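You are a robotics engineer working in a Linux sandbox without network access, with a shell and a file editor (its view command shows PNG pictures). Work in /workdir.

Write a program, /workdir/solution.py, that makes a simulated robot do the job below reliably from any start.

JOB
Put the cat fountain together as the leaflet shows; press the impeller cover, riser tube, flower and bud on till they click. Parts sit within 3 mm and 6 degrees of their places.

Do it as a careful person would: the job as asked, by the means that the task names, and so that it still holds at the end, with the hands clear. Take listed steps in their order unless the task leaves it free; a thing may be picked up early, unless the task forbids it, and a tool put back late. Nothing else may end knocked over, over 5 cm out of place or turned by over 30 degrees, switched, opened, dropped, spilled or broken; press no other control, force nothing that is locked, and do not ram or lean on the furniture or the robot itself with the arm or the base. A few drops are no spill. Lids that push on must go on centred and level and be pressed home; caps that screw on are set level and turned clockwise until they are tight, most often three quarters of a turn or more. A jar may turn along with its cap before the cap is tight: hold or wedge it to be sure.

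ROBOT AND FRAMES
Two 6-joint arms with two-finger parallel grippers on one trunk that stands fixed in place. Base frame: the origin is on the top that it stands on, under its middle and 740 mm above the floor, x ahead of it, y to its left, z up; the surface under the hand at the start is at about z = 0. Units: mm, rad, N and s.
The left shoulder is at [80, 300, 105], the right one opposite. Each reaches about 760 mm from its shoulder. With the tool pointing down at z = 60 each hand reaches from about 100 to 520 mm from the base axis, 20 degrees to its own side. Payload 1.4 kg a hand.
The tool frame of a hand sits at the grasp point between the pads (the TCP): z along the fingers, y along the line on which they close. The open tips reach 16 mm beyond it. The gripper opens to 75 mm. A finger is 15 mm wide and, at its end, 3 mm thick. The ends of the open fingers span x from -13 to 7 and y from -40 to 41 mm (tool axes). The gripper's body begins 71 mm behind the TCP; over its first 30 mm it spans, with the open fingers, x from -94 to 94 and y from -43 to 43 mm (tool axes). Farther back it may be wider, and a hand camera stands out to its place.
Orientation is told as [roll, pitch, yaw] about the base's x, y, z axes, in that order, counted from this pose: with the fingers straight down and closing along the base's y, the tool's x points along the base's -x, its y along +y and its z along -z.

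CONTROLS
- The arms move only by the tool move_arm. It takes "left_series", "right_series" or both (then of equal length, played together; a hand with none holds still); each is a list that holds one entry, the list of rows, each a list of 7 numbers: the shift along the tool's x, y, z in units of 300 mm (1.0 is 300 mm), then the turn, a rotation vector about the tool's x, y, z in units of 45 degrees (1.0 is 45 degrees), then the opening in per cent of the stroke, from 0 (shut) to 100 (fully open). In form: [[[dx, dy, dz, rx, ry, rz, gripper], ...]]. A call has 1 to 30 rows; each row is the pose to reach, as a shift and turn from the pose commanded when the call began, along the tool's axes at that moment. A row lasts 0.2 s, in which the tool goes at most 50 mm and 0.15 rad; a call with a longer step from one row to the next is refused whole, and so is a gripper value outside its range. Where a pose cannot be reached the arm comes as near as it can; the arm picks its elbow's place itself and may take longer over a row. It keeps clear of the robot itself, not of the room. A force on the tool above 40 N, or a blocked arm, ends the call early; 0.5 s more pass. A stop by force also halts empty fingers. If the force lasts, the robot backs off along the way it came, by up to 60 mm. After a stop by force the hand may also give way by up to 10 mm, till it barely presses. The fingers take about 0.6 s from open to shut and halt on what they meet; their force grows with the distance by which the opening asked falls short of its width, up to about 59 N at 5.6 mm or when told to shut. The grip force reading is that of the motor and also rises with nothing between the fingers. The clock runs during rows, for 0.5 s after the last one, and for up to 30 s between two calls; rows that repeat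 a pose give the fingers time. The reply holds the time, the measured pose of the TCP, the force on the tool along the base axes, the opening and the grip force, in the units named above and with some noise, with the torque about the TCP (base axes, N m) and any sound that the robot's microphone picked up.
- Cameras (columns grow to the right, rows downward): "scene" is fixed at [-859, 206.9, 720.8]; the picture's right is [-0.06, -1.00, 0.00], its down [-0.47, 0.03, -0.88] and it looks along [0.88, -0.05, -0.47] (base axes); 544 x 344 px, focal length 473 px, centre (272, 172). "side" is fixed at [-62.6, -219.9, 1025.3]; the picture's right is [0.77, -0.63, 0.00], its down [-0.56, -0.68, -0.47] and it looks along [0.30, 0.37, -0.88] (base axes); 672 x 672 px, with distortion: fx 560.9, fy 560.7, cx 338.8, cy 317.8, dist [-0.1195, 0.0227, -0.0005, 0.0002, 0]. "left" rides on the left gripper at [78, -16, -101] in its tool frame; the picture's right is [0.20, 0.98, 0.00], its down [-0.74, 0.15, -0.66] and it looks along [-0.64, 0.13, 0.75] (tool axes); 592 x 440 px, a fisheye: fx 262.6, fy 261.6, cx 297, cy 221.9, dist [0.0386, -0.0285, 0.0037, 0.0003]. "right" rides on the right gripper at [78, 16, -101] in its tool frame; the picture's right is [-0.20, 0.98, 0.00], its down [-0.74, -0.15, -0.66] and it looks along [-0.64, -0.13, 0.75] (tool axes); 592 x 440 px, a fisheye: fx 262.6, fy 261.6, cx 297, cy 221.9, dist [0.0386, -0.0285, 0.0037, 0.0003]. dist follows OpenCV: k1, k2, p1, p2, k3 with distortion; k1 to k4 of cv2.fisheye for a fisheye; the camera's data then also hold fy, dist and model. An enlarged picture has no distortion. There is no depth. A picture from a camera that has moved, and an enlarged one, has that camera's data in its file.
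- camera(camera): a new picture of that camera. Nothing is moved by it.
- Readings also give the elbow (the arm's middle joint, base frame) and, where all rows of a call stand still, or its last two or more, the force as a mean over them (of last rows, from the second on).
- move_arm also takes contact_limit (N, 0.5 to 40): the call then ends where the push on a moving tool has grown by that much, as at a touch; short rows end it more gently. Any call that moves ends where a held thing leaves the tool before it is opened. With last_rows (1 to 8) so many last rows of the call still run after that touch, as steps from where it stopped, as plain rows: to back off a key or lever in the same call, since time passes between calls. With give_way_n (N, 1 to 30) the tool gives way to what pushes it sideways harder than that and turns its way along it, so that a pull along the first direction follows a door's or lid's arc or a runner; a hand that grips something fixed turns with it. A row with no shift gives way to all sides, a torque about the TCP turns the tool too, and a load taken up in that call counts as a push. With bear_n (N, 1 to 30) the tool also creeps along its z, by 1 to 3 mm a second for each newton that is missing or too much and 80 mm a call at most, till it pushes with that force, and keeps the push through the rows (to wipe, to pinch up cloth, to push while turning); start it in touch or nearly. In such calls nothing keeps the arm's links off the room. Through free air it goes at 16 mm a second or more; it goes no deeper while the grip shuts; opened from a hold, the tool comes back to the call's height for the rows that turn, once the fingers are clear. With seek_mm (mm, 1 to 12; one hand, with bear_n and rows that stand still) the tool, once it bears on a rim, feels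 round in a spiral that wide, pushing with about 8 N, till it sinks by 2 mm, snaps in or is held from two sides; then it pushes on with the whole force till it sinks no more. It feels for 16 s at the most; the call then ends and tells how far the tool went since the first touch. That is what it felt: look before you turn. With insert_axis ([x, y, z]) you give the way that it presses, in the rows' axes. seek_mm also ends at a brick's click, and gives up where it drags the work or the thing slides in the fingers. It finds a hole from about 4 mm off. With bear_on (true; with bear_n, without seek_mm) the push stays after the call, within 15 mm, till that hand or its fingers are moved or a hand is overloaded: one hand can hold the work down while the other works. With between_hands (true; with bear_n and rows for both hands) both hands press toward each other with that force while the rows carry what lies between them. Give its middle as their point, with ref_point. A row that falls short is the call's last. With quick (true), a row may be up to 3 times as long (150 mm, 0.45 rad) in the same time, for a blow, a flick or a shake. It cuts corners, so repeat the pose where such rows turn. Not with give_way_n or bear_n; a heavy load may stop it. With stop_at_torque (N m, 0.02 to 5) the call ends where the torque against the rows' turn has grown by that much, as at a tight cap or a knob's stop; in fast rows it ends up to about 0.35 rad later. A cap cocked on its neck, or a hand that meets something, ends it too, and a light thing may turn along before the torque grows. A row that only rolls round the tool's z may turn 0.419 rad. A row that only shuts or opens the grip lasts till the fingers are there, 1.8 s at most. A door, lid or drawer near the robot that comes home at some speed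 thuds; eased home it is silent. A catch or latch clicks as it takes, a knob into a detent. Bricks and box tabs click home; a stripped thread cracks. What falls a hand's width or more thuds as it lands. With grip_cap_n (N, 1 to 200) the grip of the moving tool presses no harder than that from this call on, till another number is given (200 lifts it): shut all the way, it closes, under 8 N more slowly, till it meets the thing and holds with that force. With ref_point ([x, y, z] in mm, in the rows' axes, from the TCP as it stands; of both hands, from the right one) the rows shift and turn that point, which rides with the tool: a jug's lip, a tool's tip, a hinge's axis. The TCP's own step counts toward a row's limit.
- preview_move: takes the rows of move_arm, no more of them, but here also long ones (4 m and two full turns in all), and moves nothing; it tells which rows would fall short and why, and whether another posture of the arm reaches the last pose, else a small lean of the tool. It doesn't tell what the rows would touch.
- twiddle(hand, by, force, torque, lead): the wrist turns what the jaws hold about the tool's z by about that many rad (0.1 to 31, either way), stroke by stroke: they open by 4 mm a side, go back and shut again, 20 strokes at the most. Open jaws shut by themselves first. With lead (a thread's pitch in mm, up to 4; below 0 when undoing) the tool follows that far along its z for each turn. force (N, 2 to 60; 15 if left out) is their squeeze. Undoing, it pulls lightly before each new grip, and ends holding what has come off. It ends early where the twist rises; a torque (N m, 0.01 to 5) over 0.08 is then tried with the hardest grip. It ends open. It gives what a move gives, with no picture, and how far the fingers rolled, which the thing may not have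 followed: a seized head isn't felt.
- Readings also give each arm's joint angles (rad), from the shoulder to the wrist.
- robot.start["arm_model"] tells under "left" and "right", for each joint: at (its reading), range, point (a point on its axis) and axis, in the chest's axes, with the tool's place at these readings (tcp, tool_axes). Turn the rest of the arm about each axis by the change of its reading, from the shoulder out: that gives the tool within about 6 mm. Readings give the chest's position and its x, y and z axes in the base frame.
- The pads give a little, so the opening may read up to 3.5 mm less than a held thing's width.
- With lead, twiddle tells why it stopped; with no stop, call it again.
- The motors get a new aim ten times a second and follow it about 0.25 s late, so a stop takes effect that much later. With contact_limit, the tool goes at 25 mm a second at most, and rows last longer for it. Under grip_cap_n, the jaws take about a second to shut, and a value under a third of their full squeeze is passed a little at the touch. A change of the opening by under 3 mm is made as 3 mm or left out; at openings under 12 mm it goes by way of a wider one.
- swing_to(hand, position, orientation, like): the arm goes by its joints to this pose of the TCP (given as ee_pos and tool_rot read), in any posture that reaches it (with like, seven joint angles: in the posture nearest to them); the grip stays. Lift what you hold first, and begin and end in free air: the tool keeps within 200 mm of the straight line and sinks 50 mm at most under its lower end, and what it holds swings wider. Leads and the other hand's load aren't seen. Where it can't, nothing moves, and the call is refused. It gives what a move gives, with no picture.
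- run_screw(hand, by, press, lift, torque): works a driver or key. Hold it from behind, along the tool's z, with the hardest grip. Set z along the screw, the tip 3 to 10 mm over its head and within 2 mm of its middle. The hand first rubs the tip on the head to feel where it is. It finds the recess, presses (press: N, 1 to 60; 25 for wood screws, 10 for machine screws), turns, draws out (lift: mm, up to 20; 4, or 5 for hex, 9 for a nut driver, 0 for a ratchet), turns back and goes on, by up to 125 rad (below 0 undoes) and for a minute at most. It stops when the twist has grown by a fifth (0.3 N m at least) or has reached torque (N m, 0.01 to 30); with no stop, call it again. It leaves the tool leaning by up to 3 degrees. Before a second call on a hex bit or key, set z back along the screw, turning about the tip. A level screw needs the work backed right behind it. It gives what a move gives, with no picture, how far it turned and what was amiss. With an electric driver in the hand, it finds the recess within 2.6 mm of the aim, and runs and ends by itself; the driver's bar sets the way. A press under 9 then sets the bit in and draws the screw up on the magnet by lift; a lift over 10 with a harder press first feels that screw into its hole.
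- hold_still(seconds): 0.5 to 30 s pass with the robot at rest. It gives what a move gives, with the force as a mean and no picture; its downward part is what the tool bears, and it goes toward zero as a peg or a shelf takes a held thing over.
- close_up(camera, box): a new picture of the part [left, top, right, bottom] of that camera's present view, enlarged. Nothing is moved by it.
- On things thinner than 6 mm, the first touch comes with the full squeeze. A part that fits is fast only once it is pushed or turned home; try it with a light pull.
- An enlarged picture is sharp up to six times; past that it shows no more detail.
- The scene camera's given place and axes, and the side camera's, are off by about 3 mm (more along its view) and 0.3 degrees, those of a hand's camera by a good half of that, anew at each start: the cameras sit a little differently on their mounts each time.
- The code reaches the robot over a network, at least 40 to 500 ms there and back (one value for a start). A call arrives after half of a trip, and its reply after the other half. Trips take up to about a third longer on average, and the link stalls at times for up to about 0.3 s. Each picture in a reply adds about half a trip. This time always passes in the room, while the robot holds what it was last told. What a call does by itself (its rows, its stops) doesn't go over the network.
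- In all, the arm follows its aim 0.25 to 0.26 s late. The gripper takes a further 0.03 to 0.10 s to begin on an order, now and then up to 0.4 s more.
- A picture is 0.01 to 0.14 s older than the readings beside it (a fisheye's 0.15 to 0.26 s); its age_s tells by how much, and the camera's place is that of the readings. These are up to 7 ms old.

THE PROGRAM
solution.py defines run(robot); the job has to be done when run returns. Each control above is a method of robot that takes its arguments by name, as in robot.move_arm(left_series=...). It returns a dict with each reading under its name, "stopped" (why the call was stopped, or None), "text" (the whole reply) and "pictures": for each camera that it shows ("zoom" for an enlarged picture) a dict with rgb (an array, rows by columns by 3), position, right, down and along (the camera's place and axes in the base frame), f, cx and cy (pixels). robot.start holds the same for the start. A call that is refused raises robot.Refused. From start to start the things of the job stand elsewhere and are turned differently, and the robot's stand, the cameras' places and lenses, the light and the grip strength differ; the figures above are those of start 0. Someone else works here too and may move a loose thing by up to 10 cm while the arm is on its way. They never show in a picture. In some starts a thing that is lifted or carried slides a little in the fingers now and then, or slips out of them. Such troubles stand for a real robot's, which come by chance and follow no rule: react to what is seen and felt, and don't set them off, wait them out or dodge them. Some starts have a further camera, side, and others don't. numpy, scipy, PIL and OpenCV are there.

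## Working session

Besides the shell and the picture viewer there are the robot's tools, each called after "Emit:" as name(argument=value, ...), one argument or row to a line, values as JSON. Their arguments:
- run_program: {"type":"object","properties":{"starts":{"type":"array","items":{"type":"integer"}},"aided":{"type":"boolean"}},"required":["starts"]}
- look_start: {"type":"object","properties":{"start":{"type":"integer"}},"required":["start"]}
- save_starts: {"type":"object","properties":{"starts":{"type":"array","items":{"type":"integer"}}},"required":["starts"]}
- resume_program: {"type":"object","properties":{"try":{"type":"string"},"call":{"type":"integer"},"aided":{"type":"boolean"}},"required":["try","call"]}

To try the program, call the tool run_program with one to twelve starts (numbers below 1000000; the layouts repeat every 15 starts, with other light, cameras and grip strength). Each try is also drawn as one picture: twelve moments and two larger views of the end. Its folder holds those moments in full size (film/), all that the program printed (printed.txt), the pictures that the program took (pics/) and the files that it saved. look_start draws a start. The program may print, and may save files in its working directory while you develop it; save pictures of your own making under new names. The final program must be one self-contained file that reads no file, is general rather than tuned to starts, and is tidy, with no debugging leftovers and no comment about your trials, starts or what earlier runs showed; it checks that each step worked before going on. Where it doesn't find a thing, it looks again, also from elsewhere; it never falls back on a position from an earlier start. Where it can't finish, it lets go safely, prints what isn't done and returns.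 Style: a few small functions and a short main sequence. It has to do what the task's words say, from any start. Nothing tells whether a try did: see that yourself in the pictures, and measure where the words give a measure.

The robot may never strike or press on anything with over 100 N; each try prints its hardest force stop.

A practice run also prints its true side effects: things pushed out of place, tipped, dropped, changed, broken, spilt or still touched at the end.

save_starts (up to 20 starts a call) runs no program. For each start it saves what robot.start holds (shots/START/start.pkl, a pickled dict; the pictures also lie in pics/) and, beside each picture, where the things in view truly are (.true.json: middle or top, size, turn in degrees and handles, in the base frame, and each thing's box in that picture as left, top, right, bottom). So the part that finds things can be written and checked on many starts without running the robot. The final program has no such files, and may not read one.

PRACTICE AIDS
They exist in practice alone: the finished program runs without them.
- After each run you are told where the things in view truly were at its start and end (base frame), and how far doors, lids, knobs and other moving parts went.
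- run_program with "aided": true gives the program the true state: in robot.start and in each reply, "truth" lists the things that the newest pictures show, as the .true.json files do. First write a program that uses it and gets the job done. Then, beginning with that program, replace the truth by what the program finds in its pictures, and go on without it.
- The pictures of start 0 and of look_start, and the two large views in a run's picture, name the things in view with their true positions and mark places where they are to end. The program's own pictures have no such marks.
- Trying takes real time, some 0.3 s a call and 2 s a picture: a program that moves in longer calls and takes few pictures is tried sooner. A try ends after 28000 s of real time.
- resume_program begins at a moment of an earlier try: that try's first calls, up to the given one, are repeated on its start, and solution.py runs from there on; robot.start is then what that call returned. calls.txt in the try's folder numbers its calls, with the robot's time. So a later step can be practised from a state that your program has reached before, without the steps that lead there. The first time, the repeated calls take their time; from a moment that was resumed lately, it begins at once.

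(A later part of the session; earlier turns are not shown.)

```bash
cd /workdir && cat src/g_act.py
```

```text
# ---------------------------------------------------------------- the work

SURE = 0.42                                            # share of its edges that shows where a part truly is
TRIES = 8
SEARCH = [(0, 0), (0, 0), (1.2, 0), (-1.2, 0), (0, 1.2), (0, -1.2)]


class Job:
    """The two arms and what they know of the things on the table."""

    def __init__(self, robot):
        self.arms = [Arm(robot, name) for name in ('left', 'right')]
        self.things = [Part('trunk', place(), TRUNK)] + [Part('foot', arm.foot, FOOT) for arm in self.arms]
        self.basin, self.seated, self.lost, self.table = Part('basin', place()), [], None, None
        for arm, arm.other in (self.arms, self.arms[::-1]):
            arm.swing(arm.q + [0, -0.15, -0.05, 0, 0, 0])
            self.park(arm, [PARK * arm.mirror])

    def loose(self, kind=None):
        return [thing for thing in self.things if thing.kind in LOOKS and kind in (None, thing.kind) and thing not in self.seated]

    def park(self, arm, path=None):
        if abs(arm.q - PARK * arm.mirror).max() > 0.05:
            arm.follow(path or sum(route(arm, arm.hand(arm.links(PARK * arm.mirror)), self.things), []))
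        balls = arm.hand_balls(75)
        arm.parked = np.vstack([np.c_[apply(arm.hand(), balls[:, :3]), balls[:, 3]], arm.arm_balls(arm.q)])

    def tour(self, arm):
        """Pictures from all round the table."""
        views, arm.grip = [], 75
        for q in SURVEY:
            arm.follow([q * arm.mirror])
            views.append(arm.look())
        self.park(arm, [PARK * arm.mirror])
        arm.wood = wood_tint(views)
        return views

    def missing(self, thing, views):
        """Whether the views show the thing's place without it."""
        inside = self.seated if thing is self.basin else []
        twin, others = thing.joined(inside), [other for other in self.things if other not in (thing, *inside)]
        if thing.kind == 'leaflet' or sum(len(edges_in(view, twin, [twin] + others)[0]) for view in views) < 0.1 * len(thing.outline[0]):
            return False
        return fit(twin, views, others, *twin.doubt(3)) < 0.8 * SURE

    def survey(self):
        """Looks the table over, and finds what is not known yet or no longer where it was."""
        views, first = [view for arm in self.arms if not arm.load for view in self.tour(arm)], self.table is None
        if first:
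            calibrate(self.arms, views)
        chart = Chart(views)
        self.table = chart.spots() if first else self.table
        for thing in self.loose():
            held = thing in [arm.load for arm in self.arms]
            if thing is self.lost or not held and self.missing(thing, best_views(thing, views, self.things, 3)):
                self.things.remove(thing)
        self.lost = None
        if self.basin not in self.things:
            whole = find(self.basin.joined(self.seated), chart, [t for t in self.things if t not in self.seated], inside=self.seated)
            if not whole:
                raise Trouble('the basin is not to be seen')
            self.things.append(self.basin)
            self.shift_fountain(whole.pose @ inv(self.basin.pose))
            note('found', 'basin', twist(whole.pose))
        for kind in LOOKS:
            for _ in range(1 + (kind == 'filter') - sum(thing.kind == kind for thing in self.things)):
                self.things += filter(None, [find(Part(kind, place()), chart, self.things, sorted({0, 0 if first else TIPPED.get(kind, 0)}))])
                note('found', kind, self.things[-1].kind == kind and np.r_[self.things[-1].middle(), lean_of(self.things[-1].pose)])

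    def shift_fountain(self, move):
        for part in (self.basin, *self.seated):
            part.pose = move @ part.pose

    def travel(self, arm, goal):
        """Goes over everything to above the goal, sees that nothing there has been moved, and goes down to it."""
        self.park(arm.other)
        over, down = route(arm, goal, self.things)
        arm.follow(over)
        view = arm.look()
        for thing in self.loose():
            if thing is not arm.load and norm((thing.pose - goal)[:2, 3]) < thing.radius + 120 and self.missing(thing, [view]):
                self.expect(arm, thing, 4)
        arm.follow(down or [arm.q])

    def locate(self, arm, part, far, lean=0.4):
        """Measures the part's pose anew, if it shows. What is put together moves as one."""
        inside = self.seated if part is self.basin else []
        twin, view = part.joined(inside), arm.look(part.middle(), part.radius + 3 * far)
        twin.pose = place(*part.pose[:3, 3], yaw_of(part.pose)) if lean_of(part.pose) < 2 else part.pose
        others = [thing for thing in self.things if thing not in (part, *inside)]
        if fit(twin, [view], others, *twin.doubt(far, lean, part not in self.seated), SEARCHES) < SURE:
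            return False
        if part in (self.basin, *self.seated):
            self.shift_fountain(twin.pose @ inv(part.pose) if part is self.basin else pose(twin.middle() - part.middle()))
        part.pose = twin.pose
        return True

    def expect(self, arm, part, far):
        """Measures the part's pose anew; it has to be about where it was."""
        if not self.locate(arm, part, far):
            self.lost = self.basin if part in self.seated else part
            raise Trouble('the %s is not where it was' % part.kind)

    def drag(self, part, arm, hand, opening, entry, pull):
        planned, arm.grip = part.middle(), opening
        self.travel(arm, hover(arm, pose(entry + 20 * unit(pull)) @ hand, 15))
        for shift, far in (entry, 4), (0.7 * entry, 2):
            self.expect(arm, part, far)
            goal = pose(part.middle() - planned) @ hand
            arm.follow(arm.line(pose(shift) @ goal, 2))
            arm.nudge(pose(shift) @ goal, -16 * UP, 1)
            note('entry', (arm.hand() - pose(shift) @ goal)[:3, 3])
        arm.follow(arm.line(place(z=-3 * (part.kind == 'flower')) @ goal, 1.5))
        if part.kind != 'flower':
            arm.nudge(goal, -16 * UP, 0.8)
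        note('drag from', (arm.hand() - goal)[:3, 3])
        arm.fingers(0, grip_cap_n=min(2 * HOLDS[part.kind][0].force, 20))
        note('pinched', arm.opening)
        arm.follow(arm.lines([place(z=8) @ goal, pose(pull + 8 * UP) @ goal, pose(pull) @ goal], 4))
        note('dragged', arm.opening, (arm.hand() - pose(pull) @ goal)[:3, 3])
        part.pose = pose(pull) @ part.pose
        arm.fingers(opening)
        arm.follow(arm.lines([pose(pull) @ goal, pose(pull + 1.8 * entry) @ goal], 3))
        self.expect(arm, part, 8)

    def pick(self, part, grasp, hand):
        arm, planned = grasp.arm, part.pose

        def goal():
            return (part.pose if part.kind in TURNS else unspun(part.pose, planned)) @ inv(planned) @ hand

        arm.grip = gap(grasp.width)
        self.travel(arm, hover(arm, hand, max(part.top() + 30 - hand[2, 3], 35)))
        self.expect(arm, part, 4)
        arm.follow(arm.line(place(z=2) @ goal(), 6))
        self.locate(arm, part, 1.5)
        arm.nudge(goal(), -8 * UP, 0.8)
        note('at', twist(inv(goal()) @ arm.hand())[:3])
        self.take(part, grasp)

    def take(self, part, grasp):
        """Shuts the fingers on the part and lifts it."""
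        arm = grasp.arm
        arm.fingers(0, grip_cap_n=grasp.force)
        note('gripped', arm.opening)
        if not 0.6 * grasp.width < arm.opening < grasp.width + 6:
            raise Trouble('the fingers did not get hold of the %s' % part.kind)
        arm.load, arm.grasp, arm.held = part, grasp, gripped(inv(arm.hand()) @ part.pose, grasp)
        arm.follow(arm.line(hover(arm, arm.hand(), 30), 6))

    def check_load(self, arm):
        """Measures how the part lies in the fingers, if it shows."""
        part, before = arm.load, arm.held
        view = arm.look(part.middle(), part.radius + 8)
        if part.kind == 'sleeve':
            view.pose = arm.hand() @ np.diag([1, arm.grasp.width / arm.opening, 1, 1]) @ inv(arm.hand()) @ view.pose
        fits = []
        for spread, handicap in ((1.5, 1, 1.5, 0.5, 2.5, 2), 0), ((3, 1, 3, 1, 6, 7), 0.03):
            twin, others = part.at(part.pose), [thing for thing in self.things if thing is not part]
            fits.append((fit(twin, [view], others, spread, arm.hand() @ place(z=-8), SEARCHES) - handicap, twin.pose))
        share, T = max(fits, key=lambda found: found[0])
        if share > SURE:
            part.pose, arm.held = T, inv(arm.hand()) @ T
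        note('held', twist(arm.held @ inv(before)) * [1, 1, 1, 57, 57, 57])
        return share > SURE

    def let_go(self, arm, opening):
        arm.rest()
        arm.load = None
        arm.fingers(opening)

    def rise(self, arm, level):
        arm.follow(column(arm, arm.hand(), arm.hand_balls(arm.grip), level + 15) or [arm.q])

    def sink(self, arm, goal, force, enough=-2.5):
        """Lowers the hand till the load meets something or is low enough. Returns how far above the goal it then is."""
        for _ in range(30):
            before = (arm.hand() - goal)[2, 3]
            if before < enough:
                break
            text = arm.follow(arm.line(place(z=max(before - 6, enough - 2)) @ goal, 1.6), force)
            note('  sink', (arm.hand() - goal)[:3, 3], np.array(arm.reply[arm.name + '_ft_force']), sounds(text))
            if before - (arm.hand() - goal)[2, 3] < 0.8:
                break
        return (arm.hand() - goal)[2, 3]

    def set_down(self, arm, spot):
        part, hand = arm.load, best_turn(arm.grasp, arm.load, spot, 30, self.things)[1]
        if hand is None:
            raise Trouble('there is no room to put the %s down' % part.kind)
        self.travel(arm, hover(arm, hand, 30))
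        self.check_load(arm)
        spot = unspun(spot, hand @ arm.held)
        if lean_of(inv(hand) @ arm.holding(spot)) < 12 and arm.solve(arm.holding(place(z=4) @ spot)) is not None:
            hand = arm.holding(spot)
        arm.follow(arm.line(place(z=4) @ hand, 6))
        self.sink(arm, hand, 0.5)
        self.let_go(arm, gap(arm.grasp.width))
        self.rise(arm, part.top())
        part.pose = spot if lean_of(spot) > 25 else place(*part.pose[:2, 3], 0, yaw_of(part.pose))

    def lookout(self, arm, goal, host):
        """A pose near the goal from which the load does not hide its host."""
        balls, others = arm.hand_balls(arm.opening), [thing for thing in self.things if thing is not arm.load]
        mouth = apply(host.pose, host.height * UP) + 12 * unit(grid((-1, 0, 1), (-1, 0, 1), [0])) + UP
        for shift in sorted(grid(*[np.arange(-150, 151, 15)] * 2, (18, 28)), key=lambda v: norm(v) - 3 * v[2]) if host.kind == 'tube' else ():
            T = pose(shift) @ goal
            q, load = arm.solve(T), arm.load.at(T @ arm.held)
            if (q is not None and apply(inv(T), mouth)[:, 0].max() < 0 and in_sight([load], mouth, (T @ arm.mount)[:3, 3]).all()
                    and distance(others, load.points()).min() > 10 and crowding(arm, q, T, balls, others) < 4):
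                return T
        return hover(arm, goal, 40)

    def cross(self, arm, goal, host):
        """Brings the load from the lookout to above the goal, high enough to pass over its host."""
        high = hover(arm, goal, 28)
        for _ in range(3):
            arm.follow(arm.line(hover(arm, arm.hand(), (high - arm.hand())[2, 3]), 4))
            if arm.load.points()[:, 2].min() + min((high - arm.hand())[2, 3], 0) > host.top() + 6:
                return arm.follow(arm.line(high, 8))
        raise Trouble('the %s hangs too low to pass over the %s' % (arm.load.kind, host.kind))

    def thread(self, arm, mouth, depth):
        """Brings the load past a rim that it meets at this pose. Returns by how much it had to go aside."""
        part, bias = arm.load, np.zeros(3)
        twisted = 0.006 if part.kind in TURNS else 0.1
        for dx, dy in SEARCH:
            aside = pose(bias + (dx, dy, 0))
            goal, tip = arm.holding(aside @ mouth), arm.held[:3, 3]
            arm.nudge(goal, tip, 0.3, twisted, 3)
            for size in (0, 5, 9):
                before = (arm.hand() - goal)[2, 3] if size else -1
                arm.stir(goal, tip, size, twisted)
                note('  dip', dx, dy, size, (part.pose - mouth)[:3, 3], lean_of(part.pose), np.array(arm.reply[arm.name + '_ft_force']))
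                if (arm.hand() - goal)[2, 3] < before - 0.7 and self.sink(arm, goal, 2, -depth) < -depth:
                    return aside
            if not self.check_load(arm):
                break
            ray, height = part.pose[:3, 3] - (arm.hand() @ arm.mount)[:3, 3], (part.pose - mouth)[2, 3]
            if height < -depth:
                return aside
            bias = ray / ray[2] * np.clip(height, -2, 2) / 2
            arm.follow(arm.line(arm.holding(place(z=max(height, 0) + 5) @ mouth), 2))
        raise Trouble('the %s does not go into its place' % part.kind)

    def slip_on(self, arm, mouth):
        """The sleeve fits only once it has sprung back, so the fingers let it go by degrees and shake it down between them."""
        goal, tip = arm.holding(mouth), arm.held[:3, 3]
        arm.nudge(goal, tip, 0.25, spare=1)
        note('  over', (arm.load.pose - mouth)[:3, 3], lean_of(arm.load.pose))
        for opening, sizes in (46, (0, 3)), (49.5, (6,)):
            self.let_go(arm, opening)
            for size in sizes:
                with contextlib.suppress(Trouble):
                    arm.stir(goal, tip, size, force=0)

    def press(self, arm, goal):
        """Presses ever harder till the part clicks."""
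        for force in (14, 21, 27, 32):
            if not arm.clicked:
                with contextlib.suppress(Trouble):
                    text = arm.follow(arm.line(place(z=(arm.hand() - goal)[2, 3] - 2) @ goal, 1.5), force)
                    note('  press', force, twist(inv(goal) @ arm.hand()) * [1, 1, 1, 57, 57, 57], np.array(arm.reply[arm.name + '_ft_force']), sounds(text))
        if not arm.clicked:
            raise Trouble('there was no click')

    def insert(self, arm, step, host):
        part = arm.load
        hand = best_turn(arm.grasp, part, host.pose @ pose(step.seat), step.gates[0] + 16, self.things)[1]
        if hand is None:
            raise Trouble('the %s arm does not reach the place of the %s' % (arm.name, part.kind))
        yaw = yaw_of(inv(host.pose) @ hand @ arm.held)

        def seat(height):
            return host.pose @ place(z=height) @ place(*step.seat, np.pi * round(yaw / np.pi) if part.kind in TURNS else yaw)

        self.travel(arm, self.lookout(arm, arm.holding(seat(step.gates[0])), host))
        if not self.check_load(arm) or lean_of(arm.grasp.pose @ arm.held) > 9:
            raise Trouble('the %s has shifted in the fingers' % part.kind)
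        self.expect(arm, host, 2.5 if host is not self.basin and self.locate(arm, self.basin, 4) else 4)
        if host.kind == 'tube':
            self.cross(arm, arm.holding(seat(step.gates[0])), host)
        arm.follow(arm.line(hover(arm, arm.holding(seat(step.gates[0])), 16), 12))
        arm.clicked = False
        for gate in step.gates:
            arm.follow(arm.line(arm.holding(seat(gate + 4)), 2))
            self.check_load(arm)
            if host.kind != 'tube':
                self.locate(arm, host, 0.7)
            if part.kind == 'sleeve':
                self.slip_on(arm, seat(gate))
            else:
                aside = self.thread(arm, seat(gate), min(5, 0.6 * gate))
        if arm.load:
            self.sink(arm, arm.holding(aside @ seat(0)), 2)
        if step.clicks:
            self.press(arm, arm.holding(aside @ seat(0)))
        self.let_go(arm, gap(arm.grasp.width))
        released = arm.hand()
        if not self.sits(arm, part, seat(0)) and not step.clicks:
            self.take_back(arm, part, released)
            raise Trouble('the %s did not sit in its place' % part.kind)
        self.seated.append(part)

    def sits(self, arm, part, seat):
        """Whether the part shows at its seat, before or after the hand has risen from it."""
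        part.pose = seat if part.kind in TURNS else unspun(seat, part.pose)
        found = self.locate(arm, part, 2, 1.5)
        self.rise(arm, max(part.top(), self.basin.top()))
        found = found or self.locate(arm, part, 2, 1.5)
        off = inv(seat) @ part.pose
        note('off', twist(off) * [1, 1, 1, 57, 57, 57])
        return found and norm(off[:3, 3]) < 4 and lean_of(off) < 4 and (part.kind not in TURNS or abs(yaw_of(off)) < 0.07)

    def take_back(self, arm, part, hand):
        """Grips the part again where it was let go; a sleeve that has tipped lies wider and lower."""
        if part.kind == 'sleeve':
            arm.grip, hand = 75, place(z=-5) @ hand
        arm.follow(arm.line(hand, 5))
        arm.nudge(hand, -8 * UP, 0.8)
        part.pose = arm.hand() @ arm.held
        self.take(part, arm.grasp)

    def fit_next(self):
        """Does the next step of the leaflet."""
        step = STEPS[len(self.seated)]
        for far in [thing for thing in self.loose() if thing.kind in HOLDS]:
            way = plan_drag(self.arms, far, self.things)
            if way:
                note('== drag', far.kind, way[0].name, lean_of(way[1]), way[4])
                self.drag(far, *way)
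        part = next(iter(self.loose(step.kind)), None)
        host = next(thing for thing in (self.basin, *self.seated) if thing.kind == step.host)
        if not part:
            raise Trouble('the %s is not to be seen' % step.kind)
        if host.kind == 'tube':
            host.pose = unspun(host.pose, self.basin.pose)
        for _ in range(6):
            if lean_of(part.pose) > 25:
                grasp, hand, stop = plan_righting(self.arms, part, self.things, self.table)
            else:
                grasp, hand, stop = plan_carry(self.arms, part, host.pose @ pose(step.seat), step.gates[0] + 24, self.things, self.table)
            note('==', part.kind, grasp.arm.name, lean_of(grasp.pose), stop is not None and stop[:2, 3])
            self.pick(part, grasp, hand)
            if stop is None:
                return self.insert(grasp.arm, step, host)
            self.set_down(grasp.arm, stop)
        raise Trouble('the %s does not come within reach of its place' % part.kind)

    def retreat(self):
        """Draws the hands back."""
        for arm in self.arms:
            if not arm.load and not arm.grip:
                arm.fingers(min(arm.opening + 18, 75))
            self.park(arm)
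            arm.swing(arm.q)

    def unload(self):
        """Puts down what is still held."""
        for arm in self.arms:
            for spot in free_spots(arm.load, self.things, self.table, np.array([300, 100 * arm.side, 0])) if arm.load else ():
                if best_turn(arm.grasp, arm.load, spot, 30, self.things)[0] < 15:
                    return self.set_down(arm, spot)


def unspun(T, like):
    """The pose turned about its own z till it is most like the other."""
    return T @ place(yaw=-yaw_of(inv(like) @ T))


def gripped(held, grasp):
    """Where a part comes to lie in the hand as the fingers centre it."""
    held = pose(turn=np.arcsin(held[1, 2]) * unit(np.cross([0, 1, 0], held[:3, 2]))) @ held
    held[1, 3] = inv(grasp.pose)[1, 3]
    return held


def attempt(robot, *actions):
    """Whether the actions all went through."""
    try:
        for action in actions:
            action()
    except (Trouble, robot.Refused) as trouble:
        print('TROUBLE', trouble)
        return False
    return True


def run(robot):
    job = Job(robot)
    afresh = job.retreat, job.survey, job.unload, job.fit_next
    while len(job.seated) < len(STEPS):
        if not (job.seated and attempt(robot, job.fit_next) or any(attempt(robot, *afresh) for _ in range(TRIES))):
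            print('Not in place:', ', '.join(step.kind for step in STEPS[len(job.seated):]))
            break
    any(attempt(robot, job.unload, job.retreat) for _ in range(TRIES))


def sounds(text):
    return [line for line in text.split('\n') if not line.startswith(('left', 'right', 'chest', 'time', 'head pan'))]


def note(*words):
    pass
```

```bash
cd /workdir && cat src/e_plan.py
```

```text
# ---------------------------------------------------------------- planning

# Where a part is gripped: the spot (x, y, height of the fingertips), the width there, the force, the headings that fit.
# A rough hold serves only to fetch the part from afar.
Hold = collections.namedtuple('Hold', 'spot width force headings rough', defaults=((0,), False))
HOLDS = {
    'pump': [Hold((0, 0, 13), 42, 40, (0, 180)), Hold((9, 0, 13), 42, 40, (180,)), Hold((21, 0, 31.5), 12, 55, range(0, 360, 30), True)],
    'impeller': [Hold((0, 0, 17), 19.5, 25)],
    'cover': [Hold((0, 0, 5), 32, 50)],
    'sleeve': [Hold((0, 0, 7), 47, 5)],
    'tube': [Hold((0, 0, 34), 18, 55)],
    'deck': [Hold((0, 0, 9.5), 32, 55, range(0, 180, 15))],
    'filter': [Hold((0, 0, 6), 49, 25)],
    'dish': [Hold((0, 0, 11.5), 32, 55, range(0, 180, 15))],
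    'flower': [Hold((0, 0, 20), 12, 55)],
    'bud': [Hold((0, 0, 2.5), 23, 50)],
}
Grasp = collections.namedtuple('Grasp', 'arm pose width force rough cost')


def grasps(arm, part):
    """The ways to hold the part, with the hand's pose in the part's frame. A toppled one is taken by the very tips."""
    toppled = lean_of(part.pose) > 25
    tilts = (-53, -46, -39, -32, -20, 0, 20, 32, 39, 46, 53, *range(70, 291, 20)) if toppled else \
        (0, 6, 12, 18, 24, 32, 40, 46, 50, 53, -10, -20, -30, -40)
    for spot, width, force, headings, rough in HOLDS[part.kind]:
        for heading, tilt in itertools.product(headings, tilts):
            t = np.radians(tilt)
            rise, back = (3, 13) if toppled else (8 * np.cos(t) + 6 * abs(np.sin(t)), 8)
            G = place(*spot, np.radians(heading)) @ pose((0, 0, rise), (0, -t, 0)) @ place(z=back)
            yield Grasp(arm, G, width, force, rough or abs(tilt) > 32, 0 if toppled else (tilt / 15) ** 2 + 4 * rough)


def gap(width):
    return min(width + 18, 75)


def crowding(arm, q, T, balls, things):
    """How near the arm comes to the things and the table with its hand at T; infinite if it touches."""
    hand, links = np.c_[apply(T, balls[:, :3]), balls[:, 3]], arm.arm_balls(q)
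    own, other = np.vstack([hand, links]), arm.other.parked
    room = np.minimum(distance(things, own[:, :3], 70), own[:, 2])
    room = np.minimum(room, (cdist(own[:, :3], other[:, :3]) - other[:, 3] - 15).min(1))
    room[:len(hand)] = np.minimum(room[:len(hand)], cdist(hand[:, :3], links[:3, :3]).min(1) - 45)
    room -= own[:, 3]
    return np.inf if room.min() < 0 else 12 * np.exp(-(room + 14 * (norm(own[:, :3] - T[:3, 3], axis=1) < 45)).min() / 7)


def strain(q):
    """How near a posture lies to the ends of the wrist's travel and of the arm's reach."""
    return (q[5] / 1.8) ** 4 + q[4] ** 2 + 4 * np.exp((q[3] - LIMITS[1, 3]) / 0.08) + 30 * np.exp(-(q[2] + 1.33) / 0.15)


def best_turn(grasp, part, T, lift, things):
    """The best of the hand's poses that hold the part at T, as (cost, pose); it has to be free to rise by lift."""
    arm, best, balls, count = grasp.arm, (np.inf, None), grasp.arm.hand_balls(gap(grasp.width)), TURNS.get(part.kind, 24)
    things = [thing for thing in things if thing is not part] + [part.at(T)]
    for k in range(count):
        hand = T @ place(yaw=2 * np.pi * k / count) @ grasp.pose
        poses, cost = [place(z=z) @ hand for z in (lift, 0)], 0
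        for P in poses:
            q = arm.solve(P, 0.045)
            cost += np.inf if q is None else strain(q)
            cost += crowding(arm, q, P, balls, things) if cost < best[0] else np.inf
            if cost >= best[0]:
                break
        else:
            best = cost, hand
    return best


def options(candidates, part, T, lift, things):
    """Those of the numbered grasps that work at T, each with its cost and the hand's pose."""
    found = {k: best_turn(grasp, part, T, lift, things) for k, grasp in candidates.items()}
    return {k: way for k, way in found.items() if way[1] is not None}


def hover(arm, T, height):
    """The pose that far above T, or as far above as the arm gets."""
    return next((place(z=z) @ T for z in np.arange(height, 0, -2) if arm.solve(place(z=z) @ T, 0.01) is not None), T)


def column(arm, T, balls, level):
    """Postures that raise the hand from T till all of it is above the level, leaning outward where it has to."""
    path = []
    for _ in range(60):
        if (apply(T, balls[:, :3])[:, 2] - balls[:, 3]).min() > level:
            break
        q = arm.solve(place(z=15) @ T)
        if q is None:
            T = pose(T[:3, 3], 0.04 * unit(np.cross((T - arm.foot)[:3, 3], UP))) @ pose(-T[:3, 3]) @ T
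        else:
            T, path = place(z=15) @ T, path + [q]
    return path


def route(arm, goal, things):
    """Postures that lead up and over everything, and those that then lead down to the goal."""
    balls, rng = arm.hand_balls(max(arm.grip, arm.opening)), np.random.default_rng(0)
    if arm.load:
        points = apply(arm.held, arm.load.outline[0][::1 + len(arm.load.outline[0]) // 150])
        balls, things = np.vstack([balls, np.c_[points, 0 * points[:, 0]]]), [thing for thing in things if thing is not arm.load]

    def crowd(q):
        return crowding(arm, q, arm.hand(arm.links(q)), balls, things)

    def climb(T):
        path = column(arm, T, balls, max(thing.top() for thing in things if thing.height < 100) + 25)
        return [q for k, q in itertools.takewhile(lambda step: step[0] < 2 or crowd(step[1]) < np.inf, enumerate(path))]

    if arm.solve(goal, 0) is None:
        raise Trouble('the %s arm does not reach' % arm.name)
    up, down = [arm.q] + climb(arm.hand()), climb(goal)[::-1] + [arm.solve(goal, 0)]
    a, b = up[-1], down[0]
    ends = [(q, min(crowd(q), 12)) for q in (a, b)]
    for attempt in range(400):
        pull, scatter = rng.random() * min(attempt / 8, 1) * np.array([0, 1, 1, 1, 1, 0]), min(attempt / 200, 0.5)
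        stops = [a, *(q + pull * (PARK - q) + scatter * rng.normal(size=6) for q in (0.85 * a + 0.15 * b, 0.15 * a + 0.85 * b)), b]
        stops[1:3] = np.clip(stops[1:3], LIMITS[0] + 0.03, LIMITS[1] - 0.03)
        path = [q for u, v in zip(stops, stops[1:]) for q in between(u, v, 0.6)]
        if all(crowd(q) <= max(0.5 + attempt / 100, *(1.2 * c for end, c in ends if norm(q - end) < 0.25), 0) for q in path[:-1]):
            return up[1:] + path, down[1:]
    raise Trouble('the %s arm finds no free way' % arm.name)


def free_spots(part, things, table, near):
    """Upright poses on the table with room for the part, the roomy ones near the given point first."""
    size = part.radius if lean_of(part.pose) > 25 else norm(part.outline[0][:, :2], axis=1).max()
    room = distance([thing for thing in things if thing is not part], table + 5 * UP, size + 50) - size
    order = np.argsort(norm(table - near, axis=1) - 6 * room)
    taken = []
    for point in table[order][room[order] > 15]:
        if all(norm(point - other) > 45 for other in taken):
            taken.append(point)
            yield from (place(*point, yaw_of(part.pose) + turn) for turn in (0, 1, -1, 2, -2)[:5 if part.kind in TURNS else 1])


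def cheapest(every, here, there, weight):
    """The cost and the number of the best grasp that works both here and there."""
    return min([(here[k][0] + there[k][0] + weight * every[k].cost, k) for k in here if k in there], default=(np.inf, None))


def plan_carry(arms, part, seat, lift, things, table):
    """The next carry on an upright part's way to its seat: the grasp, the hand's pose, and a stop on the table if one is needed."""
    every = dict(enumerate(grasp for arm in arms for grasp in grasps(arm, part)))
    first = options(every, part, part.pose, 30, things)
    last = options({k: grasp for k, grasp in every.items() if not grasp.rough}, part, seat, lift, things)
    if not first or not last:
        raise Trouble('no hand reaches the %s' % (part.kind if last else 'place of the ' + part.kind))
    ranks = [sorted((way[0] + weight * every[k].cost, k) for k, way in ways.items())[:10] for ways, weight in ((first, 1), (last, 3))]
    (cost, choice), stop = cheapest(every, first, last, 3), None
    for count, spot in enumerate(free_spots(part, things, table, 0.7 * seat[:3, 3] + 0.3 * part.pose[:3, 3])):
        if cost < DETOUR + ranks[0][0][0] + ranks[1][0][0] + 1 + count / 3:
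            break
        there = options({k: every[k] for _, k in ranks[0] + ranks[1]}, part, spot, 30, things)
        (to, k), (on, _) = cheapest(every, first, there, 1), cheapest(every, there, last, 3)
        if DETOUR + to + on < cost:
            cost, choice, stop = DETOUR + to + on, k, spot
    if choice is None:
        raise Trouble('there is no way to bring the %s to its place' % part.kind)
    return every[choice], first[choice][1], stop


def plan_righting(arms, part, things, table):
    """A carry that stands a toppled part up, or nearly so, or else lays it down where it can be stood up."""
    every = dict(enumerate(grasp for arm in arms for grasp in grasps(arm, part)))
    first = options(every, part, part.pose, 30, things)
    steep = {k: grasp for k, grasp in every.items() if lean_of(grasp.pose) < 54}
    spots = list(itertools.islice(free_spots(part, things, table, part.middle() * [0, 0.5, 0] + [380, 0, 0]), 12))
    found = []
    for angle, turn, extra in [(0, 0, 0), *((20, turn, 10) for turn in range(6) if part.height < 25),
                               *((TIPPED.get(part.kind, 0), turn, 25) for turn in range(6))]:
        for spot in spots if min(found, default=[np.inf])[0] > extra + 10 else ():
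            stop = spot @ place(yaw=turn) @ part.resting(angle)
            cost, k = cheapest(every, first, options({k: every[k] for k in first}, part, stop, 30, things), 0)
            if k is not None and (angle < 25 or options(steep, part, stop, 30, things)):
                found.append((cost + extra, len(found), k, stop))
    if not found:
        raise Trouble('there is no way to stand the %s up' % part.kind)
    _, _, k, stop = min(found)
    return every[k], first[k][1], stop


def far_holds(part):
    """Ways to pinch a far part with the hand rolled so that its camera clears the table: the hand's pose, the opening, the way in.

    They are told from the table under the part's middle, with x ahead. The flower is taken by a petal, the sleeve by its wall.
    """
    width, top = HOLDS[part.kind][-1].width, np.ptp(part.points()[:, 2])
    for tilt, roll, side in grid(np.radians((56, 60, 63, 66)), [1.57] if part.kind == 'flower' else (0.35, 0.6, 0.8), (1, -1)):
        if part.kind == 'flower':
            tips, opening, entry = (-16, 0, 17 * np.sin(tilt)), 28, (-22, 0, 2)
        elif part.kind == 'sleeve' and lean_of(part.pose) < 25:
            tips, opening, entry = (5, 20 * side, 20), 22, (0, 0, 20)
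        else:
            tips, opening, entry = (4, 0, 0.7 * top), width + 10, (-8, 0, top)
        yield pose(tips, (0, -tilt, 0)) @ place(z=16, yaw=roll * side), opening, np.array(entry), 4 * roll - 8 * tilt * (roll > 1)


def plan_drag(arms, part, things):
    """How to draw a part nearer that is too far off to be grasped; None if it need not or cannot be.

    Returns the arm, the hand's pose at the part, the fingers' opening, the shift from which it comes in and that by which it draws.
    """
    arm = min(arms, key=lambda arm: norm(arm.foot[:3, 3] - part.middle()))
    x, y, _ = part.middle() - arm.foot[:3, 3]
    ahead = place(*part.middle()[:2], part.points()[:, 2].min(), np.arctan2(y, x))
    others, best = [thing for thing in things if thing is not part], (np.inf, None)
    for hold, opening, entry, extra in far_holds(part) if np.hypot(x, y) > REACH else ():
        for heading, bearing, end in grid((0, -0.3, 0.3), (0, -0.5, 0.5), (-60, -15)):
            frame, cost = ahead @ place(yaw=heading), extra + 2 * abs(heading) + 2 * abs(bearing) + end / 10
            pull = (ahead @ place(yaw=bearing))[:3, 0] * (REACH + end - np.hypot(x, y)) / np.cos(bearing)
            for shift in (pose(share * pull + (4 - ahead[2, 3]) * UP) for share in np.linspace(0, 1, 5) if cost < best[0]):
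                hand, room = shift @ frame @ hold, distance(others, apply(shift, part.points())).min()
                q = arm.solve(hand) if room > 8 and arm.solve(place(z=entry[2]) @ hand, 0) is not None else None
                cost += np.inf if q is None else (strain(q) + crowding(arm, q, hand, arm.hand_balls(opening), others) + 100 / room) / 3
            if cost < best[0]:
                best = cost, (arm, frame @ hold, opening, frame[:3, :3] @ entry, pull)
    return best[1]


REACH = 675                                            # mm from its foot up to which an arm grasps what is on the table
DETOUR = 8
PARK = np.array([0.6, -0.4, 0.15, -0.15, 0, 0])
SURVEY = [(0, -0.1, -0.2, -0.15, 0, 0), (0.6, -0.47, 0.28, -0.31, 0.1, -1.1), (0.16, -0.33, -0.27, -0.12, 0.17, -1.9),
          (-0.76, -0.2, 0.25, -0.2, 0.67, -1.9), (-0.6, -0.2, 0, -0.15, -0.3, -0.3), (-0.34, -0.26, 0.07, -0.23, 0.26, 1.2),
          (0.6, -0.3, 0.2, -0.2, -0.6, 1.85), (-0.55, 0.5, -1.08, -0.12, 0.21, 1.9), (-0.83, -0.06, 0, -0.3, -0.27, 1.85),
          (-0.89, -0.03, 0.06, -0.28, 0.37, 1.6)]
# gates: the heights over its seat at which a part has to get past a rim.
Step = collections.namedtuple('Step', 'kind host seat gates clicks', defaults=(False,))
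STEPS = [Step('pump', 'basin', (-21, 0, 8), [8]), Step('impeller', 'pump', (-15, 0, 19), [16.5]),
         Step('cover', 'pump', (-15, 0, 30), [17, 5.5], True), Step('sleeve', 'cover', (0, 0, 0), [21]),
         Step('tube', 'pump', (21, 0, 30), [14], True), Step('deck', 'tube', (0, 0, 28), [62, 30]),
         Step('filter', 'deck', (-54, 0, 4), [5]), Step('filter', 'deck', (54, 0, 4), [5]),
         Step('dish', 'tube', (0, 0, 52), [36, 6]), Step('flower', 'tube', (0, 0, 82), [12.5], True),
         Step('bud', 'flower', (0, 0, 22), [7.5], True)]
TRUNK = disc(50, 0, 70) + disc(34, 70, 600)
FOOT = slab(76, 204, 0, 0, 22) + disc(55, 22, 150)
```

```bash
cd /workdir && cat src/c_parts.py src/d_see.py
```

```text
# ---------------------------------------------------------------- the parts

def slab(length, width, corner, low, high, wall=0, x=0, y=0, yaw=0, dome=0):
    """An upright prism with rounded corners, hollow if it has a wall. One without height is a marking."""
    return [(x, y, yaw, length / 2 - corner, width / 2 - corner, corner, low, high, wall or np.inf, dome)]


def disc(radius, low, high, inner=0, x=0, dome=0):
    return slab(2 * radius, 2 * radius, radius, low, high, inner and radius - inner, x, dome=dome)


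def around(count, shape, centre=0, phase=0):
    """Copies of the shape, evenly spaced round a point on the x axis."""
    return [(*apply(place(centre, yaw=turn), np.array([x, y, 0]))[:2], yaw + turn, *rest)
            for x, y, yaw, *rest in shape for turn in (np.arange(count) + phase) * 2 * np.pi / count]


def sieve(z):
    return around(2, disc(1.8, z, z, x=54) + around(6, disc(1.8, z, z, x=9), 54) + around(12, disc(1.8, z, z, x=18), 54))


SHAPES = {
    'basin': slab(190, 150, 29.5, 0, 96, 4) + slab(182, 142, 25.5, 0, 8)
    + around(2, slab(6, 87, 0, 8, 66.5, x=88) + slab(37, 6, 0, 8, 66.5, y=68))
    + around(2, slab(3, 50, 0, 8, 16, x=39.4) + slab(29, 3, 0, 8, 16, x=26.4, y=23.5) + slab(29, 3, 0, 8, 16, x=26.4, y=-23.5), -21),
    'pump': slab(74, 42, 5.2, 0, 30) + disc(11.9, 30, 35.4, 7.2, x=-15) + disc(6, 30, 42.1, x=21) + disc(3.9, 44.1, 44.1, x=21),
    'impeller': disc(6.7, 1, 17.3) + disc(9.8, 17.3, 19.4) + disc(3, 19.4, 28) + around(3, slab(19.55, 1.5, 0, 19.4, 28)),
    'cover': disc(16, 0, 18.7) + disc(15.5, 18.7, 20.6) + around(6, disc(1.4, 20.8, 20.8, x=5)) + around(12, disc(1.4, 20.8, 20.8, x=10.5)),
    'sleeve': disc(23.5, 0.5, 23.5, 16.7),
    'tube': disc(9, 0, 94, 6.3),
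    'deck': slab(179, 139, 24, 0, 4) + disc(16, 4, 22, 9.6) + around(2, disc(27.7, 4, 9, 25.5, x=54)) + sieve(4.2),
    'filter': disc(24.4, 0, 15.5) + disc(21, 16.2, 16.2) + disc(5.2, 16.3, 16.3),
    'dish': slab(192, 152, 30, 9.1, 16, 2) + slab(194, 154, 31, 6, 9.1) + disc(15.7, 9.1, 25, 10) + sieve(9.2)
    + slab(180, 140, 25, 0, 6, 3),
    'flower': disc(13, 0, 15) + disc(16, 15, 19) + around(8, disc(9.5, 15, 19, x=17.5), phase=0.5)
    + disc(6, 19, 27) + disc(4.4, 29, 29),
    'bud': disc(11.5, 0, 18, dome=8.5) + disc(11.4, 7, 7),
    'leaflet': slab(282, 1, 0, 0, 420, x=-48, y=132.5, yaw=1.221) + slab(282, 1, 0, 0, 420, x=48, y=132.5, yaw=-1.221),
    'stand': slab(130, 60, 0, 0, 5.5) + disc(10, 5.5, 12.5, 7.2, x=-32) + disc(5, 5.5, 24, x=32),
}
WEIGHTS = {'pump': 1.5, 'deck': 1.3, 'dish': 1.9}                     # N; the other parts weigh next to nothing
SPIN = {'impeller': 25, 'cover': 25, 'flower': 20, 'tube': 0}         # degrees by which the pattern on a round part may be off
TURNS = {'pump': 1, 'deck': 2, 'dish': 2, 'basin': 1, 'stand': 1}     # how many ways round a part fits; the others are round
TIPPED = {'impeller': 78, 'cover': 90, 'sleeve': 90, 'tube': 90, 'filter': 90, 'flower': 47, 'bud': 90}   # degrees, when toppled


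def depth(shape, points):
    """How far the points lie outside the shape."""
    px, py, pz = np.moveaxis(points, -1, 0)[..., None]
    x, y, yaw, a, b, r, low, high, wall, dome = shape[shape[:, 7] > shape[:, 6]].T
    u = abs((px - x) * np.cos(yaw) + (py - y) * np.sin(yaw)) - a
    v = abs((py - y) * np.cos(yaw) - (px - x) * np.sin(yaw)) - b
    side = np.hypot(np.maximum(u, 0), np.maximum(v, 0)) + np.minimum(np.maximum(u, v), 0) - r
    u, v = np.maximum(side, -side - wall), np.maximum(low - pz, pz - high + dome)
    return (np.hypot(np.maximum(u, 0), np.maximum(v, 0)) + np.minimum(np.maximum(u, v), 0)).min(-1)


def rim(a, b, r, count):
    """Points round a rounded rectangle, each with the way out."""
    for k in range(count):
        out, then = (np.array([np.cos(t), np.sin(t), 0]) for t in (k + np.array([0.5, 1.5])) * 2 * np.pi / count)
        corner, run = np.sign(out) * [a, b, 0], (np.sign(then) - np.sign(out)) * [a, b, 0]
        if r or count > 40:
            yield corner + r * out, out
        for share in np.linspace(0, 1, int(1.6 * norm(run) ** 0.5) + 2)[1:-1] if count <= 40 else ():
            yield corner + r * unit(out + then) + share * run, unit(out + then)


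def outline(shape):
    """Points on a shape's sharp edges, with their direction, and on its sides, with the way that these face."""
    found, none = [], np.zeros(3)
    for x, y, yaw, a, b, r, low, high, wall, dome in shape:
        own = []
        for radius, sign in [(r, 1), (r - wall, -1)][:1 + (wall < np.inf)]:
            for p, out in rim(a, b, radius, 4 * int(np.clip(radius, 1, 10))):
                for z, inward in {high: -1, low: 1}.items() if not dome else [(low, 1)]:
                    own.append((p + z * UP, np.cross(UP, out), none, sign * out + inward * UP))
        for p, out in rim(a, b, r, 48):
            own += [(p + z * UP, none, out, out) for z in np.linspace(low, high - dome, int(1.6 * (high - low) ** 0.5))[1:-1]]
            own += [(p * np.cos(t) + (high - dome + dome * np.sin(t)) * UP, none,
                     unit(dome * np.cos(t) * out + r * np.sin(t) * UP), out) for t in np.arange(0.04, 1.5, 0.07) if dome]
        found += list(apply(place(yaw=yaw), np.array(own)) + [(x, y, 0), none, none, none])
    points, along, facing, beside = np.array(found).transpose(1, 0, 2)
    bare = depth(shape, points + 0.3 * beside) > 0
    return points[bare], along[bare], facing[bare]


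class Part:
    """A thing in the room: its shape and where it is."""

    def __init__(self, kind, T, shape=None):
        self.kind, self.pose, self.shape = kind, T, np.array(shape or SHAPES[kind], float)
        self.outline = outline(self.shape)
        self.height = self.shape[:, 7].max()
        self.radius = norm(self.outline[0] - self.height / 2 * UP, axis=1).max()

    def at(self, T):
        twin = copy.copy(self)
        twin.pose = T
        return twin

    def middle(self):
        return apply(self.pose, self.height / 2 * UP)

    def points(self):
        return apply(self.pose, self.outline[0])

    def top(self):
        return self.points()[:, 2].max()

    def resting(self, angle):
        """Its pose on the table when it is tipped by that many degrees, with its middle over the origin."""
        T = pose(turn=(np.radians(angle), 0, 0)) @ place(z=-self.height / 2)
        return place(z=-self.at(T).points()[:, 2].min()) @ T if angle else place()

    def doubt(self, far, lean=0.4, spun=True):
        """How it may be off, if it has slid that far on what it rests on: a spread and its frame."""
        x, y, z = self.pose[2, :3]
        spin = (SPIN if spun else {}).get(self.kind, 0.5 * max(far, 3))
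        if abs(z) > 0.8:
            return (far, far, min(far, 1.7), lean, lean, spin), self.pose
        spread = (5, 2, 15, 0.3, 2, 0.3) if self.kind == 'leaflet' else (far, 1.7, far, 2, 1.5 * far, spin)
        return spread, self.pose @ place(z=self.height / 2, yaw=np.arctan2(-x, y))

    def joined(self, others):
        """One part made of this one and the upright others."""
        shape = list(self.shape)
        for other in others:
            T = inv(self.pose) @ other.pose
            shape += [(*apply(T, np.array([x, y, 0]))[:2], yaw + yaw_of(T), a, b, r, low + T[2, 3], high + T[2, 3], wall, dome)
                      for x, y, yaw, a, b, r, low, high, wall, dome in other.shape]
        return Part(self.kind, self.pose, shape)


def distance(parts, points, most=60):
    """How far each point lies from the nearest of the parts."""
    least = np.full(points.shape[:-1], float(most))
    for part in parts:
        near = norm(points - part.middle(), axis=-1) < part.radius + most
        if near.any():
            least[near] = np.minimum(least[near], depth(part.shape, apply(inv(part.pose), points[near])))
    return least


def in_sight(parts, points, eye):
    """Which of the points no part hides from the eye."""
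    gone, free = np.full(len(points), 0.7), np.ones(len(points), bool)
    way, length = unit(eye - points), norm(eye - points, axis=1)
    for _ in range(70):
        on = np.flatnonzero(free & (gone < length))
        if not len(on):
            break
        gap = distance(parts, points[on] + way[on] * gone[on, None])
        free[on], gone[on] = gap > -0.08, gone[on] + np.maximum(gap, np.minimum(1 + 0.04 * gone[on], 2.8))
    return free


# ---------------------------------------------------------------- measuring

# Shares of a spread within which a fit seeks, one after the other till it is content.
SEARCHES = [(1,) * 6, (0.3,) * 6, (0.3,) * 5 + (1,), (1, 1, 1, 0.3, 0.3, 0.3), (0.3,) * 4 + (1, 0.3), (0.3, 0.3, 0.3, 0.5, 0.5, 1)]


def edges_in(view, part, parts):
    """The part's edge points that the view shows, and their directions, in the part's frame."""
    points, along, facing = part.outline
    sight = unit(apply(inv(part.pose), view.pose[:3, 3]) - points)
    keep = np.flatnonzero(abs((facing * sight).sum(1)) <= np.where(facing[:, 2] > 0, 0.04, 0.066 * norm(sight[:, :2], axis=1)))
    keep = keep[view.shows(apply(part.pose, points[keep]))]
    keep = keep[in_sight(parts, apply(part.pose, points[keep]), view.pose[:3, 3])]
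    return points[keep], (along + np.cross(facing, sight))[keep]


def trace(view, part, parts, reach):
    """Seeks up to reach mm across each of the part's edges for the four strongest steps in colour.

    Returns how each edge point moves with the part's pose, the steps' offsets (mm) and weights, and a pixel's size.
    """
    points, along = edges_in(view, part, parts)
    spots = view.project(apply(part.pose, points))
    along = unit(view.project(apply(part.pose, points + 0.01 * along)) - spots)
    across = along[:, ::-1] * [1, -1]
    slope = np.stack([((view.project(apply(part.pose, points + 0.01 * e)) - spots) * across).sum(1) for e in np.eye(3)], 1)
    pixel, slope = 0.01 / norm(slope, axis=1), unit(slope)
    step = np.maximum(reach / 30 / pixel, 0.4)[:, None]
    image = view.tones(0.6 * max(np.median([*step.flat, 1]), 1.2))
    line = spots[:, None] + (step * np.arange(-32, 33))[..., None] * across[:, None]
    colour = sum(sample(image, line + k * (np.maximum(step, 1) * along)[:, None]) for k in (-1.5, 0, 1.5)) / 3
    change = norm(colour[:, 2:] - colour[:, :-2], axis=2)
    before, here, after = change[:, :-2], change[:, 1:-1], change[:, 2:]
    offset = (np.arange(-30, 31) + 0.5 * (after - before) / np.maximum(2 * here - before - after, 1e-6)) * step
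    weight = here ** 2 / (here ** 2 + 0.2 ** 2) * (here > before) * (here >= after) * (abs(offset) < reach / pixel[:, None] + 2)
    best = np.argsort(-weight, axis=1)[:, :4]
    return (np.c_[slope, np.cross(points, slope)], np.take_along_axis(offset, best, 1) * pixel[:, None],
            np.take_along_axis(weight, best, 1), pixel)


def likeness(part, view, parts, moves, blur):
    """For each of the moves of the part (twists in its frame), how well the view's edges run along its own."""
    points, along = edges_in(view, part, parts)
    points, along = points[::1 + len(points) // 250], along[::1 + len(points) // 250]
    turns = Rotation.from_rotvec(moves[:, 3:]).as_matrix().transpose(0, 2, 1)
    spots, ahead = (view.project(apply(part.pose, p @ turns + moves[:, None, :3])) for p in (points, points + 0.01 * along))
    size = max(blur * view.lens['f'] / norm(part.middle() - view.pose[:3, 3]), 0.7)
    grain = sample(cv2.GaussianBlur(view.grain(), (0, 0), size), spots) * size
    return ((grain @ [1, -1j]) * (unit(ahead - spots) @ [1, 1j]) ** 2).real.sum(1)


def settle(part, views, parts, start, basis, x):
    """Draws the part's edges onto the nearest in the views, from the pose start moved by basis @ x. Returns the share that is met."""
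    part.pose = start @ pose(*(basis @ x).reshape(2, 3))
    for reach in (2.5, 1):
        slope, offset, weight, pixel = (np.concatenate(v) for v in zip(*(trace(v, part, parts, reach) for v in views)))
        if len(pixel) < 12:
            return 0
        slope = slope @ np.array([twist(inv(part.pose) @ start @ pose(*(basis @ (x + 1e-4 * e)).reshape(2, 3))) for e in np.eye(6)]).T * 1e4
        offset, width = offset + (slope @ x)[:, None], np.hypot(reach / 12, 0.6 * pixel)
        for blur in (4, 4, 3, 3, 2, 2, 2, 2, 3):
            share = weight / (1 + ((offset - (slope @ x)[:, None]) / (blur * width[:, None])) ** 2) ** 2
            target, trust = offset[np.arange(len(share)), share.argmax(1)], share.max(1) / width ** 2 / 6
            x = np.linalg.solve(slope.T * trust @ slope + np.eye(6), slope.T @ (trust * target))
        part.pose = start @ pose(*(basis @ x).reshape(2, 3))
    return share.max(1).mean()


def fit(part, views, parts, spread, frame, searches=SEARCHES[:1]):
    """Moves the part till its edges lie on those in the views. Returns the share of them that is found there.

    spread tells how far it may be off: mm along and degrees about the axes of frame.
    """
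    start, rng, parts = part.pose, np.random.default_rng(0), [part] + [p for p in parts if p is not part]
    F, found = inv(start) @ frame, (0, start)
    basis = np.array([twist(F @ pose(*(1e-4 * e).reshape(2, 3)) @ inv(F)) * 1e4
                      for e in np.diag(np.r_[spread[:3], np.radians(spread[3:])])]).T
    for scope in np.array(searches):
        doubt, best = max(*(scope * spread)[:3], np.radians(max((scope * spread)[3:5])) * part.radius), np.zeros((1, 6))
        part.pose = start
        for size in (1, 0.3, 0.1)[:2 + (doubt > 2.5)]:
            tries = best + size * scope * rng.normal(size=(1 + int(2000 / len(views) / len(best)), *best.shape))
            tries = np.vstack([best, tries.reshape(-1, 6)])
            score = sum(likeness(part, view, parts, tries @ basis.T, max(doubt * size / 3, 0.25)) for view in views)
            best = tries[np.argsort(score.max() * (tries ** 2).sum(1) / 100 - score)[:10]]
        share = settle(part, views, parts, start, basis, best[0])
        found = max(found, (share, part.pose), key=lambda pair: pair[0])
        if found[0] > 0.62:
            break
    share, part.pose = found
    return share


def matches(views):
    """Features that two views share: the two views' numbers and the two rays, for each."""
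    sift, features, found = cv2.SIFT_create(1200, contrastThreshold=0.02), [], []
    for view in views:
        keys, codes = sift.detectAndCompute(cv2.cvtColor(view.rgb, cv2.COLOR_RGB2GRAY), None)
        ways = rays(view.lens, np.array([key.pt for key in keys]) - 0.25)
        keep = view.shows(apply(view.pose, ways))
        features.append((ways[keep], np.sqrt(codes / codes.sum(1, keepdims=True))[keep]))
    for (i, (u, a)), (j, (v, b)) in itertools.combinations(enumerate(features), 2):
        if min(len(u), len(v)) < 8:
            continue
        alike = a @ b.T
        other, (second, first) = alike.argmax(1), 1 - np.sort(alike, 1)[:, -2:].T
        v = v[other]
        skew = np.cross(u @ views[i].pose[:3, :3].T, v @ views[j].pose[:3, :3].T) @ unit((views[i].pose - views[j].pose)[:3, 3])
        good = (first < 0.6 * second) & (alike.argmax(0)[other] == np.arange(len(u))) & (abs(skew) < 0.2)
        found += [(i, j, p, q) for p, q in zip(u[good], v[good])]
    return [np.array(column) for column in zip(*found)]


def calibrate(arms, views):
    """Finds the arms' errors: those with which the rays to shared features meet."""
    i, j, u, v = matches(views)
    crowd = 1 + np.bincount(i * len(views) + j)[i * len(views) + j] / 15

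    def misses(x):
        for arm, sizes in zip(arms, x.reshape(2, -1)):
            arm.correct(sizes)
        for view in views:
            view.pose = view.arm.hand(view.links) @ view.arm.mount
        C = np.array([view.pose for view in views])
        p, q, base = np.einsum('nab,nb->na', C[i, :3, :3], u), np.einsum('nab,nb->na', C[j, :3, :3], v), (C[i] - C[j])[:, :3, 3]
        return (np.cross(p, q) * base).sum(1) / np.hypot(norm(np.cross(base, p), axis=1), norm(np.cross(base, q), axis=1))

    x = np.zeros(36)
    for scale in np.r_[np.geomspace(0.08, 0.002, 22), [0.002] * 4]:
        miss = misses(x)
        slope = np.array([misses(x + 1e-4 * e) - miss for e in np.eye(36)]) * 1e4
        trust = 1 / (1 + (miss / scale) ** 2) ** 2 / scale ** 2 / crowd
        x -= np.linalg.solve(slope * trust @ slope.T + np.eye(36), slope @ (trust * miss) + x)
    return int((abs(misses(x)) < 0.003).sum())
```

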